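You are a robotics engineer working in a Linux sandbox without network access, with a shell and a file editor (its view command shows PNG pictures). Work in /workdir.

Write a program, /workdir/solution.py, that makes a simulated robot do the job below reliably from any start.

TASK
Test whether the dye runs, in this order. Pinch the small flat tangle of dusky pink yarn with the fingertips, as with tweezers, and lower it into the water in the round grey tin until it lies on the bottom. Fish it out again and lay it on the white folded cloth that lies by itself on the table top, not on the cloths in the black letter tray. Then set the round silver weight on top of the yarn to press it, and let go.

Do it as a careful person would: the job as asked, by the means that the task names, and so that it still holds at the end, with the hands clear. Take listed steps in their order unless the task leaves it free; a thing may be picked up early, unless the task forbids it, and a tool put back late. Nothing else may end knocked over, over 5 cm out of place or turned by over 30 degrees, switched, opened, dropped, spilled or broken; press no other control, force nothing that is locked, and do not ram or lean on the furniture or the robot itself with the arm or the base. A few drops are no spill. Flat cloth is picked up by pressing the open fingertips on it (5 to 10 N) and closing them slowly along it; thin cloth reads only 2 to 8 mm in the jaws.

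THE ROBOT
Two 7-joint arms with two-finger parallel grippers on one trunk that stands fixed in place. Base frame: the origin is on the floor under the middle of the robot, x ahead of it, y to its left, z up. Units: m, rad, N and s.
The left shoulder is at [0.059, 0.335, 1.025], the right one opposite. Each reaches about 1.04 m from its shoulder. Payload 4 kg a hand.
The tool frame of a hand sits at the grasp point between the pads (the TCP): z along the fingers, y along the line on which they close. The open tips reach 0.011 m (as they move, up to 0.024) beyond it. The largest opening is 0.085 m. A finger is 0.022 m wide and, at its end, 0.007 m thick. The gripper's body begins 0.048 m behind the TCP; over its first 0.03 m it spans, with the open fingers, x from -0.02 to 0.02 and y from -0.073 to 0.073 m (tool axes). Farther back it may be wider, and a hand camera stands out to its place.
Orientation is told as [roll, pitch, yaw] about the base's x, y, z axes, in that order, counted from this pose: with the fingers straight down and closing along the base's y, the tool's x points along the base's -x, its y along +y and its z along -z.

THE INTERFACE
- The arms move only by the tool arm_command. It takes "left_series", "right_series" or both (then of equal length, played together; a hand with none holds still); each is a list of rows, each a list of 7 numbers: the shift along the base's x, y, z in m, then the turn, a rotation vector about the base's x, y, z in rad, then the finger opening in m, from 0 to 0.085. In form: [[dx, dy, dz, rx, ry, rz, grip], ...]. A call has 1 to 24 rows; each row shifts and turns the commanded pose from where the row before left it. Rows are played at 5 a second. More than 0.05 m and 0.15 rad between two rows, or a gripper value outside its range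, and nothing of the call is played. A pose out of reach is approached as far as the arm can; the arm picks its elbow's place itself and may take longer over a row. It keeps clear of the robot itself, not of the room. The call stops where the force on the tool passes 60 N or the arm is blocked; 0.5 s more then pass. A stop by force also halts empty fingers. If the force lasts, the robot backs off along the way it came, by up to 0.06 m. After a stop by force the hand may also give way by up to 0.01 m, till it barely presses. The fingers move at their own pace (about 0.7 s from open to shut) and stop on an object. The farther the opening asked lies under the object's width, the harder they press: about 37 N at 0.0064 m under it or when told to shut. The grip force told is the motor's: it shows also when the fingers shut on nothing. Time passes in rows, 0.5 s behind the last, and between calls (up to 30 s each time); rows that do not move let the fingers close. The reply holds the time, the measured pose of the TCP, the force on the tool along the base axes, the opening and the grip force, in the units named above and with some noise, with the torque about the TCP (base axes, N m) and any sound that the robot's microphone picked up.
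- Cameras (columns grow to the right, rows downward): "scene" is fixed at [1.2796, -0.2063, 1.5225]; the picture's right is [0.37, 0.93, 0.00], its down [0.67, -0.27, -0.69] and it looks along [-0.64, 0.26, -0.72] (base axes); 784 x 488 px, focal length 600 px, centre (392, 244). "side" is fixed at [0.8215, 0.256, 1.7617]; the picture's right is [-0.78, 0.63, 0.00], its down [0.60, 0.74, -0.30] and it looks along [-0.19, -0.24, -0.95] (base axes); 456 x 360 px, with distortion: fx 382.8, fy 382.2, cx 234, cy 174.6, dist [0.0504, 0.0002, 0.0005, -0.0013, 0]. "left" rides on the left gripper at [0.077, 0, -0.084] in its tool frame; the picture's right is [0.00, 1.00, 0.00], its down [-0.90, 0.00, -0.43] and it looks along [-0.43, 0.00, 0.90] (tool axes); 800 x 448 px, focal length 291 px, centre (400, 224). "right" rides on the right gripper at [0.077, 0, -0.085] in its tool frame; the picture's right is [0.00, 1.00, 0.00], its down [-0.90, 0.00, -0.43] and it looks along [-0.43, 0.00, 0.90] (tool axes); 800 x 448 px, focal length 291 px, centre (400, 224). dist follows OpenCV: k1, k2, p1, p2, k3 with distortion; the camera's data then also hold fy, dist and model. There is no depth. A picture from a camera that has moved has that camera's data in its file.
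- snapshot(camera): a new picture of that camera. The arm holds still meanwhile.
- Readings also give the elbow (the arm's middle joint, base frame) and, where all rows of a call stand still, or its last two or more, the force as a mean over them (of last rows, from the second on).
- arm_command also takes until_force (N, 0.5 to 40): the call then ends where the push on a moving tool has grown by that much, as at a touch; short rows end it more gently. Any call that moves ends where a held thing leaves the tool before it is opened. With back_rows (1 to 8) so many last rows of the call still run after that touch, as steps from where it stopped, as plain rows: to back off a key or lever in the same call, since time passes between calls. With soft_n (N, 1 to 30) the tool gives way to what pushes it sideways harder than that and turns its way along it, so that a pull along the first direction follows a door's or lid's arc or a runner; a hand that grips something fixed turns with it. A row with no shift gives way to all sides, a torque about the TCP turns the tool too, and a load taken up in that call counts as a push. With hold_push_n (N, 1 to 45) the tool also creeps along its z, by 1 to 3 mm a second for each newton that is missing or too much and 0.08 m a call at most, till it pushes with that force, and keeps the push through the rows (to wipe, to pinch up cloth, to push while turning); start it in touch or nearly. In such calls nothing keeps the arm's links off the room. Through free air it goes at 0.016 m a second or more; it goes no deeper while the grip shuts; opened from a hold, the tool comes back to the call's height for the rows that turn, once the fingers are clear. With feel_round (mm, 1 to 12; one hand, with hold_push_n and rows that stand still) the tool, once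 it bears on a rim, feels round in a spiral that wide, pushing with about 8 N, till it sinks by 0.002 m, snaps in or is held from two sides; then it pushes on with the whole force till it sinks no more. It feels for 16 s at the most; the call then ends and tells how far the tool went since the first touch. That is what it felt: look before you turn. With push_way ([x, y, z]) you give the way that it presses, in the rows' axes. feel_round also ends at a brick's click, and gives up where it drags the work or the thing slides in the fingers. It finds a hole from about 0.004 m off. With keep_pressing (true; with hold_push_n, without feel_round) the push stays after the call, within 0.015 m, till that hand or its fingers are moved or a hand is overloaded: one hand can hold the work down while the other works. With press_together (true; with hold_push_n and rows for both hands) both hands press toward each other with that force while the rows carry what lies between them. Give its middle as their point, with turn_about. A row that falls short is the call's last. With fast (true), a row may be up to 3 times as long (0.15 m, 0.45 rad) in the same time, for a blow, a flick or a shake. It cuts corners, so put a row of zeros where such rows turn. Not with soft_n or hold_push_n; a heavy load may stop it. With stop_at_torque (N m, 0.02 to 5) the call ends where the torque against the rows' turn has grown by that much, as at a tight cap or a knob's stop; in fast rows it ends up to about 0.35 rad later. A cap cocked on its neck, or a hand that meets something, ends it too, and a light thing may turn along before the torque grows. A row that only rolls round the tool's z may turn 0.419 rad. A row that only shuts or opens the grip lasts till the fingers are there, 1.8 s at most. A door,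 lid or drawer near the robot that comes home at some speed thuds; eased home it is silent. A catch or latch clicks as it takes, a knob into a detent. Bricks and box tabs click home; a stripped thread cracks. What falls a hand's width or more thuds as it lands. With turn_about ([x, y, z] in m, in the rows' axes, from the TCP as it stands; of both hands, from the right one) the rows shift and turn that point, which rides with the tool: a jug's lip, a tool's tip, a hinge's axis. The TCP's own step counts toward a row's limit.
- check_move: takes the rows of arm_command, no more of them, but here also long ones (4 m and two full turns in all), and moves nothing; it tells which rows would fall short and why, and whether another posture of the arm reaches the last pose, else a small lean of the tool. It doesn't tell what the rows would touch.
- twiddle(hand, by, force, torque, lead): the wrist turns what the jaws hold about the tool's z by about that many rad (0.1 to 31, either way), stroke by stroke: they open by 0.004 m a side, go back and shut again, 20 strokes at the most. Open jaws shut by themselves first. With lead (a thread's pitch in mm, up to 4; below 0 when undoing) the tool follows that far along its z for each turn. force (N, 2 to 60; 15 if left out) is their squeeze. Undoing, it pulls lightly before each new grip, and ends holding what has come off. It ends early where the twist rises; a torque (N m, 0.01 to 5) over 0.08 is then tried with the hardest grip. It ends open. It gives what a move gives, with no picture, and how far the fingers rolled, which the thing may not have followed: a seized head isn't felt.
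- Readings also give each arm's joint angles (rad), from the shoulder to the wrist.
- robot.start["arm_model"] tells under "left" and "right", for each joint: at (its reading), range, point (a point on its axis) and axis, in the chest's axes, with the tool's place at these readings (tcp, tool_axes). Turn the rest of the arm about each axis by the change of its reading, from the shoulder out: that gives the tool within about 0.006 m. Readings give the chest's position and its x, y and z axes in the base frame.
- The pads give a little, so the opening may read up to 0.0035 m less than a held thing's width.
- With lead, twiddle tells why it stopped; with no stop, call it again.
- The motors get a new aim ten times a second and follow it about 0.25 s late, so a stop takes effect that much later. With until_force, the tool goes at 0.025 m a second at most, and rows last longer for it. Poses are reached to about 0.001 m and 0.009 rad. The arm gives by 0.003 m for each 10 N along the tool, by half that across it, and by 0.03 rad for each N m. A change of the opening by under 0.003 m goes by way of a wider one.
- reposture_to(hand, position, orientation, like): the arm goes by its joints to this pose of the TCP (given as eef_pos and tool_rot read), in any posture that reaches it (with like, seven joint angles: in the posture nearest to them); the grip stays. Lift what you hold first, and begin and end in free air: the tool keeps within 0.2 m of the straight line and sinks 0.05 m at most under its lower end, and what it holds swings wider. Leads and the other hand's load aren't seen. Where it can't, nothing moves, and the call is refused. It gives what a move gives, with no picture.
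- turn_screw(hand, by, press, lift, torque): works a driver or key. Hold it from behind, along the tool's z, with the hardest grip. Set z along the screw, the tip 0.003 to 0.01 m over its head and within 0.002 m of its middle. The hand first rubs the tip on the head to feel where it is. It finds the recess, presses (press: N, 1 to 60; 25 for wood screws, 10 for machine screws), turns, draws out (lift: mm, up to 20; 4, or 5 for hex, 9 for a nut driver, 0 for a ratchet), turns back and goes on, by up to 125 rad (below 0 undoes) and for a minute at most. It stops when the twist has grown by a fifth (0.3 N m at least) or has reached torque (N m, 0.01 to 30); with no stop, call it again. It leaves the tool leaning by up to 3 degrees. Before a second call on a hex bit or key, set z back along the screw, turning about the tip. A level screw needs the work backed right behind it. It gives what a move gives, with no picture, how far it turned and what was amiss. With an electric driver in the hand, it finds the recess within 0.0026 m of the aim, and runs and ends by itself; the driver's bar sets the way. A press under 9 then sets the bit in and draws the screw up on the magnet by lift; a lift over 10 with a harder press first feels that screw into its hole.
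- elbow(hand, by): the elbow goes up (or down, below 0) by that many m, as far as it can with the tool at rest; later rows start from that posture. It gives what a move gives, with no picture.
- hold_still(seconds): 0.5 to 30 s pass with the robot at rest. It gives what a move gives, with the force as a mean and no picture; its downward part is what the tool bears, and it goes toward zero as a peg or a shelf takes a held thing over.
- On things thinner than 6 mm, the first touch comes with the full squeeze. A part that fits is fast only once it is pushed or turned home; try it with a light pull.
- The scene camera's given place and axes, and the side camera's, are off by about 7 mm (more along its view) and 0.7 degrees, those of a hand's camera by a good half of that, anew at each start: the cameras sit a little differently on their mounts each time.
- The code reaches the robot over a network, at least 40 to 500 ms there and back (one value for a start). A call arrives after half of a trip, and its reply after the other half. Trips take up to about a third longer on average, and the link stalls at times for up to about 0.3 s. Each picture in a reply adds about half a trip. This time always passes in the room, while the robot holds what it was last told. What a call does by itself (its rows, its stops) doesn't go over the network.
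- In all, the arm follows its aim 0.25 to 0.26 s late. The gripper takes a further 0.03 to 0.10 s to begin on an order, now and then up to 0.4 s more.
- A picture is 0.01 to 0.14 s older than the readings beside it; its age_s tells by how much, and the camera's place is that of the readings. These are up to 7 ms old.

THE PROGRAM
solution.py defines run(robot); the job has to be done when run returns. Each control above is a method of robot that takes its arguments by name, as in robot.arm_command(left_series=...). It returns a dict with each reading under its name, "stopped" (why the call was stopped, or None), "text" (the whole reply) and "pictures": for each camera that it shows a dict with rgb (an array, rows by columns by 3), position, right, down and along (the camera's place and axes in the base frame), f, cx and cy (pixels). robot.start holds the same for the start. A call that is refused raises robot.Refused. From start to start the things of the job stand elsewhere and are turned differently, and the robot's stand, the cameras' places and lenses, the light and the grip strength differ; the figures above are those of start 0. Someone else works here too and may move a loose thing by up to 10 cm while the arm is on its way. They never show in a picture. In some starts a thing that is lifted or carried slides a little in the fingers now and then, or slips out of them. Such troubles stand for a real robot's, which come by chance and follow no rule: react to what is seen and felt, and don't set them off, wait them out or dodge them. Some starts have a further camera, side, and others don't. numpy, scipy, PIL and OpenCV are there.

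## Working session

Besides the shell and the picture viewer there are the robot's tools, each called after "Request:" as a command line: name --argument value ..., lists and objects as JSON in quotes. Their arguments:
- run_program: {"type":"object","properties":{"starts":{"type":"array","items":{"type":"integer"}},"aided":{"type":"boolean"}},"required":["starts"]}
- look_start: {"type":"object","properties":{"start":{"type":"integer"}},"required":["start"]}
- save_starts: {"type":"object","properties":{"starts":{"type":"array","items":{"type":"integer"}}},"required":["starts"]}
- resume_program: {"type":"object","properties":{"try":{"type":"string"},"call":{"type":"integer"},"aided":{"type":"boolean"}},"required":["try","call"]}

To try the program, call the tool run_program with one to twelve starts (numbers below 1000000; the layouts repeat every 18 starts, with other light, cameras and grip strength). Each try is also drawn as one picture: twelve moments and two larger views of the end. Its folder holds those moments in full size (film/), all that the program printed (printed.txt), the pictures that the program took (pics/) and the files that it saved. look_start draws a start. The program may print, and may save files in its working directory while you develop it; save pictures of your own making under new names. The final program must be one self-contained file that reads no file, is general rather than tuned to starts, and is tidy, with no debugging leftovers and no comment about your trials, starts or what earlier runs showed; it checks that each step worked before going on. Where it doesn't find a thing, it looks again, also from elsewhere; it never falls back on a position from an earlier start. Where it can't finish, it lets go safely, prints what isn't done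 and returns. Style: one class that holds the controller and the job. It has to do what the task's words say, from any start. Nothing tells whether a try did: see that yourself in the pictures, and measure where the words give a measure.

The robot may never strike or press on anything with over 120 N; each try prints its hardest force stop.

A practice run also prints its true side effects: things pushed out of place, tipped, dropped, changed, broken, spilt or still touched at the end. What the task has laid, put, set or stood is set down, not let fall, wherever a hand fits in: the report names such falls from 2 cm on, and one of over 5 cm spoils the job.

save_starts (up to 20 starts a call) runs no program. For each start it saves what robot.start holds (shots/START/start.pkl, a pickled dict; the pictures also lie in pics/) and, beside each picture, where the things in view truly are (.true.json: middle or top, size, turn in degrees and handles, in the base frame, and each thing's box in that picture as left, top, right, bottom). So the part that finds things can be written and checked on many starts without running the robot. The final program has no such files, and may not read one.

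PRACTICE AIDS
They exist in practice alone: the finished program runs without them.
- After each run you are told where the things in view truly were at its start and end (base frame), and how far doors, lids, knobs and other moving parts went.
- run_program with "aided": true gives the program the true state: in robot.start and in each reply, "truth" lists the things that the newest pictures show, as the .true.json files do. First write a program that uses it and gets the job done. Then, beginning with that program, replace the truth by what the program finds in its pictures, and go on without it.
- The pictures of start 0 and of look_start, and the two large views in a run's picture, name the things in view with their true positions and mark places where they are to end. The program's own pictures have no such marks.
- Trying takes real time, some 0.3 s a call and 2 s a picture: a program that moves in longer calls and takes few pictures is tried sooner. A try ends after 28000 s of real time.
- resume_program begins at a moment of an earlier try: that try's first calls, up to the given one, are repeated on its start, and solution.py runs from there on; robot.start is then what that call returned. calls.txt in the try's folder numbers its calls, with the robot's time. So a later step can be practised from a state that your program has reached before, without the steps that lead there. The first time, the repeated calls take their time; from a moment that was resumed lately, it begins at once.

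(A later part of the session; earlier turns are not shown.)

```bash
cd /workdir; ls; ls dev; cat dev/build.sh dev/sab.sh; cat dev/head.py; cat dev/control.py
```

```text
__pycache__
dev
pics
runs
shots
solution.py
start0
view
_mod.py
base.py
build.sh
control.py
control_old.py
ev.py
explore1.py
explore2.py
fing.py
harness.py
head.py
mont.py
off.py
overview.py
rep.py
sab.py
sab.sh
t1.py
t10.py
t2.py
t3.py
t4.py
t5.py
t6.py
t7.py
t8.py
t9.py
vision0.py
vision1.py
vision1_b.py
#!/bin/bash
# usage: build.sh vision-file truth|own|final
cd /workdir
python3 - "$@" <<'P'
import sys,re,os
v=open('dev/'+sys.argv[1]).read(); mode=sys.argv[2]
helpers=''
if '#CLASS#' in v: helpers,v=v.split('#CLASS#\n')
s=open('dev/head.py').read()+helpers+open('dev/control.py').read().replace('#VISION#\n',v)
if mode=='final':
    s=re.sub(r'\n *self\.note\(.*','',s)+'\ndef run(robot):\n    DyeTest(robot).run()\n'
else: s+='USE_TRUTH=%s\n'%(mode=='truth')+open('dev/harness.py').read()
open('solution.py' if len(sys.argv)<4 else sys.argv[3],'w').write(s)
P
python3 -m py_compile solution.py
#!/bin/bash
cd /workdir/dev; ./build.sh vision1.py own; echo "NW=$1; NY=$2; SEED=${3:-0}; DIST=(${4:-.04,.115})" >> ../solution.py; cat sab.py >> ../solution.py
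"""Dye test: dip the yarn in the tin, lay it on the folded cloth, press it with the weight."""
import contextlib
import itertools

import cv2
import numpy as np
from scipy.spatial.transform import Rotation

HANDS = ("left", "right")
OTHER = {"left": "right", "right": "left"}
UP = np.array([0.0, 0.0, 1.0])

# The things, in m.
TABLE_HEIGHT = 0.74          # first guess, corrected by touch
YARN_LENGTH, YARN_WIDTH, YARN_HEIGHT = 0.092, 0.034, 0.013
TIN_RADIUS, TIN_HEIGHT, TIN_FLOOR = 0.08, 0.055, 0.004
AFLOAT = 0.0135              # underside of the floating yarn above the table
CLOTH_LENGTH, CLOTH_WIDTH, CLOTH_HEIGHT = 0.194, 0.17, 0.011
WEIGHT_RADIUS, KNOB_HEIGHT = 0.034, 0.046

# The hand, in m, N and rad.
OPEN, PINCHED, SHUT = 0.085, 0.022, 0.0
PAD_HALF_WIDTH, PAD_THICKNESS = 0.011, 0.007
CAMERA_PLACE = (0.077, 0.0, -0.084)      # in the tool frame
PINCH_DEPTH = 0.019          # from the TCP to where the fingertips pinch
KNOB_DEPTH = 0.014           # from the TCP to where they hold the weight's knob
HOVER = 0.075                # fingertips above the table, clear of the tin's rim
WEIGHT_CARRY = 0.042         # underside of the carried weight above the table
TOUCH = 3.0
EASY_LEAN = np.radians(15)
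PLAIN_POSTURE = [0.0, 0.3, 0.0, 1.4, 0.0, 1.0, 0.0]      # elbow up, every roll joint in mid range

# The search, in m.
WITHIN_REACH = ((0.78, 0.0), (0.32, 0.8))      # middle and half sides of a region
NEAR = 0.13
LOOKOUTS = ((0.63, 0.26, 0.47), (0.58, 0.15, 0.25), (0.6, 0.42, 0.3), (0.72, 0.33, 0.55))     # x, |y|, lean
LOOKOUT_HEIGHT = 0.37

TRIES, ROUNDS = 5, 10
STEP_NAMES = ("lowering the yarn to the bottom of the tin", "fishing it out and laying it on the cloth",
              "setting the weight on it")


def wrap(angle, period=2 * np.pi):
    return (angle + period / 2) % period - period / 2


def level(angle):
    """The horizontal unit vector at this angle."""
    return np.array([np.cos(angle), np.sin(angle), 0.0])


def gap(a, b):
    """The horizontal distance between two places."""
    return float(np.hypot(a[0] - b[0], a[1] - b[1]))


def tool_axes(attitude):
    """The tool's axes for (heading, lean, roll).

    The heading is the side on which the hand camera sits. A lean points the fingers
    toward that side and keeps both tips level; a roll lifts one of them.
    """
    heading, lean, roll = attitude
    return Rotation.from_euler("ZYX", [heading, -lean, roll]).as_matrix() * [1, -1, -1]


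def tip_reach(opening):
    """How far the fingertips, which swing on links, stand beyond the TCP."""
    return min(0.024, np.sqrt(0.0571 ** 2 - (opening / 2 - 0.005) ** 2) - 0.032)


def tip_drop(attitude, opening):
    """How far the lowest corner of the fingertips lies under the TCP."""
    x, y, z = np.abs(tool_axes(attitude)[2])
    return z * tip_reach(opening) + x * PAD_HALF_WIDTH + y * (opening / 2 + PAD_THICKNESS)


def hand_outline(opening):
    """Points on the outside of the fingers and the gripper's body, in the tool frame."""
    tip, pad = tip_reach(opening), opening / 2 + PAD_THICKNESS
    stations = np.array([(0.011, pad, tip), (0.011, pad + 0.002, tip - 0.02),
                         (0.014, pad + 0.012, tip - 0.04), (0.02, 0.058 + 0.18 * opening, -0.048),
                         (0.02, 0.058 + 0.18 * opening, -0.07), (0.042, 0.045, -0.085),
                         (0.045, 0.045, -0.14)])
    edge = np.concatenate([np.linspace(a, b, 4) for a, b in zip(stations, stations[1:])])
    return np.concatenate([edge * [x, y, 1] for x in (-1, 1) for y in (-1, -0.5, 0, 0.5, 1)])


class DyeTest:
    """Controller and job.

    A place is (x, y, angle). A step that goes wrong raises RuntimeError and is begun again;
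    a thing that cannot be found from any lookout raises LookupError, which ends the job.
    """

    def __init__(self, robot):
        self.robot = robot
        self.state = robot.start
        self.table = TABLE_HEIGHT
        self.steps_done = 0
        self.known = {}          # where each thing was last seen
        self.taken_from = {}     # the hand's pose where each thing was picked up
        self.held = None         # (hand, name)
        self.grip = dict.fromkeys(HANDS, OPEN)
        self.aim = {hand: self.position(hand) for hand in HANDS}
        self.mount = dict.fromkeys(HANDS, np.zeros(3))
        self.heading, self.shoulder, self.span, self.hand_length = {}, {}, {}, {}
        chest_axes = np.array(self.state["chest axes"])
        for hand in HANDS:
            arm = self.state["arm_model"][hand]
            points = np.array(arm["point"] + [arm["tcp"]]) @ chest_axes + self.state["chest position"]
            shoulder, elbow, wrist, tcp = points[[1, 3, 5, 7]]
            self.shoulder[hand] = shoulder
            self.span[hand] = np.linalg.norm(elbow - shoulder) + np.linalg.norm(wrist - elbow) - 0.02
            self.hand_length[hand] = np.linalg.norm(tcp - wrist)
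            # Headings are counted so that those around zero lie in mid range of the last joint.
            self.heading[hand] = arm["at"][6] * np.sign(arm["axis"][6][2])

    # ---------------------------------------------------------------- moving

    def position(self, hand):
        return np.array(self.state[hand + "_eef_pos"])

    def axes(self, hand):
        return Rotation.from_euler("xyz", self.state[hand + "_tool_rot"]).as_matrix() * [-1, 1, -1]

    def attitude(self, hand):
        heading, pitch, roll = Rotation.from_matrix(self.axes(hand) * [1, -1, -1]).as_euler("ZYX")
        return np.array([self.heading[hand] + wrap(heading - self.heading[hand]), -pitch, roll])

    def width(self, hand):
        return self.state[hand + "_width"]

    def tip_height(self, hand):
        return self.position(hand)[2] - tip_drop(self.attitude(hand), self.width(hand))

    def bearing(self, hand, place):
        return np.arctan2(place[1] - self.shoulder[hand][1], place[0] - self.shoulder[hand][0])

    def play(self, hand, rows, **options):
        """Play rows of shift and turn; tell whether they ran to their end."""
        for first in range(0, len(rows), 24):
            series = [[*map(float, row), self.grip[hand]] for row in rows[first:first + 24]]
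            self.state = self.robot.arm_command(**{hand + "_series": series}, **options)
            self.heading[hand] = self.attitude(hand)[0]
            self.follow_aim(hand, np.sum(series, axis=0)[:3])
            self.check_hold(hand)
            if self.state["stopped"]:
                return False
        return True

    def follow_aim(self, hand, shift):
        """Keep track of the commanded position, from which the next rows are counted."""
        if self.state["stopped"] and np.linalg.norm(shift) > 1e-6:
            shift = shift * ((self.position(hand) - self.aim[hand]) @ shift) / (shift @ shift)
        self.aim[hand] = self.aim[hand] + shift
        if np.linalg.norm(self.aim[hand] - self.position(hand)) > 0.004:
            self.aim[hand] = self.position(hand)

    def move(self, hand, tcp, attitude=None, step=0.04):
        """Go along a straight line, easing in and out."""
        goal = self.attitude(hand) if attitude is None else np.array(attitude)
        for _ in range(3):
            start, shift = self.attitude(hand), tcp - self.aim[hand]
            count = max(np.linalg.norm(shift) / step, np.abs(goal - start).sum() / 0.14, 1)
            shares = np.array([0.35, 0.7] + [1.0] * (int(np.ceil(count)) - 1) + [0.6, 0.25, 0.1])
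            shares /= shares.sum()
            way = [tool_axes(start + (goal - start) * s) for s in np.r_[0, np.cumsum(shares)]]
            rows = [[*(shift * share), *Rotation.from_matrix(b @ a.T).as_rotvec()]
                    for share, a, b in zip(shares, way, way[1:])]
            if not self.play(hand, rows) and "blocked" not in self.state["stopped"]:
                raise RuntimeError("the %s hand was stopped: %s" % (hand, self.state["stopped"]))
            if (np.linalg.norm(tcp - self.position(hand)) < 0.004
                    and np.abs(goal - self.attitude(hand)).max() < 0.03):
                return
        raise RuntimeError("the %s hand did not reach its pose" % hand)

    def rise(self, hand, height):
        """Lift the fingertips straight up to this height, unless they are above it."""
        missing = height - self.tip_height(hand)
        if missing > 0.004:
            self.play(hand, [[0, 0, missing / 6, 0, 0, 0]] * 6)

    def travel(self, hand, tcp, attitude):
        self.rise(hand, self.table + HOVER)
        self.move(hand, tcp, attitude, step=0.025 if self.held else 0.04)

    def lower(self, hand, tcp, force=TOUCH):
        """Feel the way down to this TCP position; tell whether something was touched first."""
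        if gap(tcp, self.aim[hand]) > 0.001:
            self.move(hand, np.array([tcp[0], tcp[1], self.aim[hand][2]]))
        shift = tcp - self.aim[hand]
        count = int(np.clip(np.ceil(abs(shift[2]) / 0.004), 1, 24))
        return not self.play(hand, [[*(shift / count), 0, 0, 0]] * count, until_force=force)

    def set_grip(self, hand, opening):
        self.grip[hand] = float(opening)
        self.play(hand, [[0] * 6])

    def grasp(self, hand, name, widths):
        self.set_grip(hand, SHUT)
        self.state = self.robot.hold_still(seconds=0.5)
        if not widths[0] < self.width(hand) < widths[1]:
            raise RuntimeError("the fingers closed to %.1f mm, not on the %s" % (1000 * self.width(hand), name))
        self.held = (hand, name)
        if name == "yarn" or name not in self.taken_from:
            self.taken_from[name] = (self.position(hand), self.attitude(hand))

    def release(self, hand, opening):
        self.held = None
        self.set_grip(hand, opening)

    def check_hold(self, hand):
        if self.held and self.held[0] == hand:
            if self.width(hand) < 0.006 or "left the" in str(self.state["stopped"]):
                name, self.held = self.held[1], None
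                self.known[name] = np.array([*self.position(hand)[:2], self.attitude(hand)[0]])
                raise RuntimeError("the %s slipped out of the fingers" % name)

    def back_off(self, hand):
        """Take the empty hand up and back a little, so that its camera sees what it has left."""
        self.rise(hand, self.table + HOVER + 0.015)
        self.grip[hand] = OPEN
        here = self.position(hand)
        self.move(hand, here + 0.035 * UP - 0.03 * level(self.bearing(hand, here)))

    def park(self, hand, lookout=LOOKOUTS[0]):
        """Take the hand up to a lookout, from where its camera sees the front of the table."""
        ahead, aside, lean = lookout
        tcp = np.array([ahead, aside * np.sign(self.shoulder[hand][1]), self.table + LOOKOUT_HEIGHT])
        if self.tip_height(hand) > self.table + 0.2:
            self.untwist(hand, tcp, (0.0, lean, 0.0))
        if np.linalg.norm(tcp - self.position(hand)) > 0.01:
            self.rise(hand, self.table + HOVER)
            self.grip[hand] = OPEN
            self.move(hand, tcp, (0.0, lean, 0.0))

    def untwist(self, hand, tcp, attitude):
        """If the arm is mirrored or twisted, go by its joints to this pose, in the plain posture."""
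        joints = np.array(self.state[hand + "_joint angles"])
        if joints[1] < 0 or np.abs(joints[[0, 2, 4]]).max() > 1.5:
            orientation = Rotation.from_matrix(tool_axes(attitude) * [-1, 1, -1]).as_euler("xyz")
            with contextlib.suppress(self.robot.Refused):
                self.state = self.robot.reposture_to(hand=hand, position=tcp.tolist(),
                                                     orientation=orientation.tolist(), like=PLAIN_POSTURE)
                self.aim[hand], self.heading[hand] = self.position(hand), attitude[0]

    # -------------------------------------------------------------- planning

    def tcp_over(self, place, attitude, tip_height, opening):
        """The TCP position that puts the pinch over a place and the lowest tip at a height."""
        tcp = np.array([place[0], place[1], 0.0]) - PINCH_DEPTH * tool_axes(attitude)[:, 2]
        tcp[2] = tip_height + tip_drop(attitude, opening)
        return tcp

    def reaches(self, hand, place, attitude):
        """Whether the wrist is within the arm's span, from the table up to the hover height."""
        wrist = (self.tcp_over(place, attitude, self.table, YARN_WIDTH)
                 - self.hand_length[hand] * tool_axes(attitude)[:, 2] - self.shoulder[hand])
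        return all(np.linalg.norm(wrist + h * UP) < self.span[hand] for h in (0, HOVER + 0.015))

    def least_lean(self, hand, place, heading=None):
        heading = self.bearing(hand, place) if heading is None else heading
        leans = np.radians(np.arange(0, 66, 2))
        return next((lean for lean in leans if self.reaches(hand, place, (heading, lean, 0))), np.inf)

    def best_hand(self, *places):
        def effort(hand):
            return max(gap(place, self.shoulder[hand]) for place in places)
        return min(HANDS, key=effort)

    def clears_tin(self, tcp, attitude, opening):
        """Whether the hand can come straight down to this pose without meeting the tin's wall."""
        points = tcp + hand_outline(opening) @ tool_axes(attitude).T
        low = points[points[:, 2] < self.table + TIN_HEIGHT + 0.003]
        radii = np.hypot(*(low[:, :2] - self.known["tin"][:2]).T)
        return radii.max() < TIN_RADIUS - 0.007 or radii.min() > TIN_RADIUS + 0.005

    def in_tin(self, place):
        return gap(place, self.known["tin"]) < TIN_RADIUS - 0.012

    def inside_cloth(self, place):
        """How far a place lies inside the cloth's edge; below zero outside it."""
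        cloth = self.known["cloth"]
        offset = np.array([place[0] - cloth[0], place[1] - cloth[1], 0.0])
        return min(CLOTH_LENGTH / 2 - abs(offset @ level(cloth[2])),
                   CLOTH_WIDTH / 2 - abs(offset @ level(cloth[2] + np.pi / 2)))
< truncated lines 345-401 >
...e, attitude, self.table + TIN_FLOOR, 0.054)
            if self.reaches(hand, place, attitude) and self.clears_tin(tcp, attitude, 0.054):
                return place, attitude
        raise RuntimeError("the %s hand has no way to the %s" % (hand, name))

#VISION#
    # --------------------------------------------------------------- looking

    def picture(self, camera):
        return self.prepare(camera, self.robot.snapshot(camera=camera)["pictures"][camera])

    def detect(self, name, pictures, centre, half):
        finder = getattr(self, "find_" + name)
        return max((finder(picture, centre, half) for picture in pictures), key=lambda found: found[1])

    def spot(self, name, pictures, region=None):
        """Look for a thing in a region, or around its last place; note where it is and tell whether it is seen."""
        place, score = self.detect(name, pictures, *(region or (self.known[name][:2], (NEAR, NEAR))))
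        if score > 1:
            self.known[name] = place
        return score > 1

    def survey(self, *names):
        """Find things anywhere within reach, from several lookouts if need be."""
        missing = list(names)
        for lookout in LOOKOUTS:
            for hand in HANDS:
                self.park(hand, lookout)
            pictures = [self.picture(hand) for hand in HANDS]
            missing = [name for name in missing if not self.spot(name, pictures, WITHIN_REACH)]
            if missing == ["yarn"] and "weight" in names and self.weight_near_yarn():
                return           # the weight hides it; it is looked at again once that is lifted
            if not missing:
                return
        raise LookupError("could not find the " + " or the ".join(missing))

    def confirm(self, hand, name, tolerance, picture=None):
        """Look at a thing from where the hand is; tell whether it lies where it was thought to.

        If it is not seen, a hand that holds something stays, and an empty one goes to search for it.
        """
        before = self.known[name]
        if not self.spot(name, [picture or self.picture(hand)]):
            if not self.held:
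                self.survey(name)
                return False
            if not self.spot(name, [self.picture(OTHER[hand])]):
                raise RuntimeError("the %s is not to be seen" % name)
        turned = abs(wrap(self.known[name][2] - before[2], np.pi)) if name == "yarn" else 0.0
        return gap(before, self.known[name]) < tolerance and turned < 0.15

    # --------------------------------------------------------------- the job

    def pinch_yarn(self, hand, target, sink):
        """Take the yarn in the fingertips and lift it; give the pinch: lean, roll and overhang.

        The hand leans as it will have to at the target. In the water, the tips go `sink` under the yarn.
        """
        lean_wanted = np.clip(self.least_lean(hand, self.known[target]), EASY_LEAN, 0.45)
        self.park(OTHER[hand])
        for _ in range(TRIES):
            place, attitude, opening = self.plan_pinch(hand, lean_wanted)
            self.grip[hand] = OPEN
            self.travel(hand, self.tcp_over(place, attitude, self.table + HOVER + 0.01, OPEN), attitude)
            picture = self.picture(hand)
            if gap(place, self.known["tin"]) < 0.25:
                self.spot("tin", [picture])
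            if self.confirm(hand, "yarn", 0.012, picture):
                break
        else:
            raise RuntimeError("the yarn is not seen in the same place twice")
        yarn = self.known["yarn"]
        place, attitude, opening = self.plan_pinch(hand, lean_wanted)
        base, afloat = self.support(yarn), self.in_tin(yarn)
        self.grip[hand] = float(opening)
        self.move(hand, self.tcp_over(place, attitude, self.table + HOVER, opening), attitude)
        if afloat:
            touched = self.lower(hand, self.tcp_over(place, attitude, base - sink, PINCHED))
            felt = self.tip_height(hand)
            if touched and felt > base + 0.004:
                raise RuntimeError("the hand met something above the floating yarn")
        else:
            if not self.lower(hand, self.tcp_over(place, attitude, self.table - 0.02, opening)):
                raise RuntimeError("no surface was felt beside the yarn")
            felt = self.tip_height(hand)
            if felt > base + 0.008 + 0.004 * (self.inside_cloth(yarn) > -0.05):
                raise RuntimeError("the fingertips met something above the yarn's underside")
            # The tips swing forward as they close, so they must start a little higher.
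            room = max(tip_drop(attitude, PINCHED) - tip_drop(attitude, opening), 0.0) + 0.001
            self.play(hand, [[0, 0, room, 0, 0, 0]])
        if self.spot("yarn", [self.picture(hand)]) and gap(yarn, self.known["yarn"]) > 0.016:
            raise RuntimeError("the yarn no longer lies between the fingertips")
        self.grasp(hand, "yarn", (0.01, 0.042))
        if not afloat and self.inside_cloth(yarn) < -0.05:
            self.table = felt
        self.rise(hand, self.table + HOVER)
        return attitude[1], attitude[2], float((yarn[:2] - place) @ level(attitude[0])[:2])

    def bring_yarn(self, hand, name, pinch, shifts, highest):
        """Carry the yarn over the tin or the cloth and lower it until it touches; give its slant.

        A touch with the fingertips above `highest` is on something else, and leads to a new look.
        """
        for _ in range(TRIES):
            place, attitude = self.plan_laying(hand, name, pinch, shifts)
            above = self.tcp_over(place, attitude, self.table + HOVER, PINCHED)
            self.travel(hand, above - 0.02 * level(attitude[0]), attitude)
            if not self.confirm(hand, name, 0.02):
                continue
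            place, attitude = self.plan_laying(hand, name, pinch, shifts)
            self.move(hand, self.tcp_over(place, attitude, self.table + HOVER, PINCHED), attitude)
            if not self.lower(hand, self.tcp_over(place, attitude, self.table - 0.01, PINCHED)):
                raise RuntimeError("nothing was felt under the yarn")
            if self.tip_height(hand) < highest:
                self.known["yarn"] = np.array([*(place + pinch[2] * level(attitude[0])[:2]), attitude[0]])
                return abs(attitude[1] - pinch[0])
        raise RuntimeError("the yarn could not be brought down to the " + name)

    def let_go_of_yarn(self, hand, name):
        """Open, back off, and look at the yarn and at the tin or cloth that it was left in or on."""
        self.release(hand, 0.052)
        self.back_off(hand)
        picture = self.picture(hand)
        unseen = [thing for thing in ("yarn", name) if not self.spot(thing, [picture])]
        if unseen:
            self.survey(*unseen)

    def dip_yarn(self):
        hand = self.best_hand(self.known["yarn"], self.known["tin"])
        pinch = self.pinch_yarn(hand, "tin", sink=-0.001)
        floor = self.table + TIN_FLOOR
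        slant = self.bring_yarn(hand, "tin", pinch, (0, -0.01, 0.01, -0.018, 0.018), highest=floor + 0.03)
        self.state = self.robot.hold_still(seconds=3)
        self.check_hold(hand)
        lies_flat = self.tip_height(hand) < floor + 0.009 and slant < 0.1
        self.note("bottom", self.tip_height(hand) - floor, slant, self.truth("yarn"))
        self.let_go_of_yarn(hand, "tin")
        if not self.in_tin(self.known["yarn"]):
            raise RuntimeError("the yarn is not in the tin")
        if not lies_flat:
            raise RuntimeError("the yarn did not lie flat on the bottom")

    def lay_yarn(self):
        hand = self.best_hand(self.known["yarn"], self.known["cloth"])
        pinch = self.pinch_yarn(hand, "cloth", sink=0.003)
        self.state = self.robot.hold_still(seconds=1.5)      # let it drip before it is carried off
        self.bring_yarn(hand, "cloth", pinch, (0, -0.01, -0.02, -0.03), highest=self.table + CLOTH_HEIGHT + 0.02)
        self.let_go_of_yarn(hand, "cloth")
        if not self.yarn_on_cloth():
            raise RuntimeError("the yarn does not lie wholly on the cloth")

    def lift_weight(self, hand):
        """Take the weight by its knob; give the lean and the TCP's height above its underside."""
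        self.park(OTHER[hand])
        for _ in range(TRIES):
            weight = self.known["weight"]
            lean = max(EASY_LEAN, self.least_lean(hand, weight), self.least_lean(hand, self.known["yarn"]))
            if not np.isfinite(lean):
                raise RuntimeError("the weight or the yarn is out of reach")
            attitude = (self.bearing(hand, weight), lean + 0.02, 0.0)
            # Hold the camera straight over the weight, unless that takes a longer reach.
            above = self.tcp_over(weight, attitude, self.table + HOVER + 0.025, OPEN)
            too_far = (above + tool_axes(attitude) @ CAMERA_PLACE - weight * [1, 1, 0]) @ level(attitude[0])
            self.grip[hand] = OPEN
            self.travel(hand, above - max(too_far, 0.0) * level(attitude[0]), attitude)
            if self.confirm(hand, "weight", 0.015):
                break
        else:
            raise RuntimeError("the weight is not seen in the same place twice")
        weight = self.known["weight"]
        base = self.weight_base(weight)
        self.grip[hand] = 0.044
        # The tips straddle the knob and feel for the dome, then back off it to close.
        tcp = np.array([*weight[:2], base + KNOB_HEIGHT]) - KNOB_DEPTH * tool_axes(attitude)[:, 2]
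        self.move(hand, np.array([*tcp[:2], self.aim[hand][2]]))
        if not self.lower(hand, tcp - 0.03 * UP):
            raise RuntimeError("the weight was not felt under the fingers")
        self.note("dome", self.tip_height(hand) - base, lean)
        self.play(hand, [[0, 0, 0.009, 0, 0, 0]])
        self.grasp(hand, "weight", (0.007, 0.024))
        hang = self.position(hand)[2] - base
        self.move(hand, np.array([*self.position(hand)[:2], self.table + WEIGHT_CARRY + hang]), step=0.012)
        return attitude[1], hang

    def carry_weight(self, hand, tcp, attitude):
        """Carry the weight low over the table, going sideways only in front of what stands at the back."""
        front, back = self.known["yarn"][0], max(self.position(hand), tcp, key=lambda point: point[0])
        if back[0] > front + 0.06:
            corner = np.array([front + 0.01, back[1], tcp[2]])
            self.move(hand, corner, (self.bearing(hand, corner), attitude[1], 0.0), step=0.025)
        self.move(hand, tcp, attitude, step=0.025)

    def press_yarn(self):
        hand = self.best_hand(self.known["weight"], self.known["yarn"])
        lean, hang = self.lift_weight(hand)
        height = self.table + WEIGHT_CARRY + hang
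        for _ in range(TRIES):
            yarn = self.known["yarn"]
            heading = self.bearing(hand, yarn)
            attitude = (heading, max(lean, self.least_lean(hand, yarn)), 0.0)
            if not np.isfinite(attitude[1]):
                raise RuntimeError("the yarn is out of reach")
            behind = KNOB_DEPTH * np.sin(attitude[1]) * level(heading)
            aside = 0.085 * np.sign(self.shoulder[hand][1]) * level(heading + np.pi / 2) - 0.03 * level(heading)
            self.carry_weight(hand, np.array([*yarn[:2], height]) - behind + aside, attitude)
            if self.confirm(hand, "yarn", 0.02):
                break
        else:
            raise RuntimeError("the yarn is not seen in the same place twice")
        if not self.yarn_on_cloth():
            raise RuntimeError("the yarn no longer lies on the cloth")
        yarn = self.known["yarn"]
        above = np.array([*yarn[:2], height]) - behind
        self.move(hand, above, attitude, step=0.02)
        if not self.lower(hand, above - (WEIGHT_CARRY + 0.01) * UP, force=4.0):
            raise RuntimeError("nothing was felt under the weight")
        self.note("set", self.position(hand)[2] - hang - self.table)
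        self.known["weight"] = yarn
        self.release(hand, 0.04)
        self.back_off(hand)
        picture = self.picture(hand)
        if not (self.spot("weight", [picture]) and self.weight_covers_yarn(picture)):
            raise RuntimeError("the weight does not sit on the middle of the yarn")
        self.survey("weight")
        if gap(self.known["weight"], yarn) > 0.035:
            raise RuntimeError("the weight did not stay on the yarn")

    def put_back(self):
        """Carry what is held, if anything is, back to where it was picked up."""
        if not self.held:
            return
        hand, name = self.held
        tcp, attitude = self.taken_from[name]
        if name == "weight":
            self.carry_weight(hand, tcp + WEIGHT_CARRY * UP, attitude)
        else:
            self.travel(hand, tcp + HOVER * UP, attitude)

    def let_go(self):
        """Set down what is held, if anything is, and open the hands that are near the table."""
        if self.held:
            hand = self.held[0]
            self.lower(hand, self.position(hand) - (self.tip_height(hand) - self.table + 0.005) * UP)
        for hand in HANDS:
            if self.held and self.held[0] == hand or self.tip_height(hand) < self.table + HOVER - 0.01:
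                self.release(hand, max(self.width(hand), 0.05))

    def get_clear(self):
        for hand in HANDS:
            self.park(hand)

    def withdraw(self):
        """Leave both hands empty at their lookouts, as far as that can be done."""
        for action in (self.put_back, self.let_go, self.get_clear):
            try:
                action()
            except (RuntimeError, self.robot.Refused) as trouble:
                print("While getting clear:", trouble)

    def work(self, steps):
        first_pictures = {hand: self.prepare(hand, self.robot.start["pictures"][hand]) for hand in HANDS}
        for hand in HANDS:
            self.park(hand)
            self.calibrate(hand, [self.picture(hand), first_pictures[hand]])
        for _ in range(ROUNDS):
            try:
                self.survey("tin", "weight", "yarn", "cloth")
                if self.steps_done == 2 and not self.yarn_on_cloth() and not self.weight_near_yarn():
                    self.steps_done = 1
                for step in steps[self.steps_done:]:
                    step()
                    self.steps_done += 1
                return
            except (RuntimeError, self.robot.Refused) as setback:
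                print("Setback:", setback)
                self.withdraw()

    def run(self):
        steps = (self.dip_yarn, self.lay_yarn, self.press_yarn)
        try:
            self.work(steps)
        except (LookupError, RuntimeError, self.robot.Refused) as trouble:
            print("Giving up:", trouble)
        self.withdraw()
        undone = STEP_NAMES[self.steps_done:]
        print("Not done: " + "; ".join(undone) + "." if undone else "Done: the dipped yarn lies on the cloth under the weight.")
```

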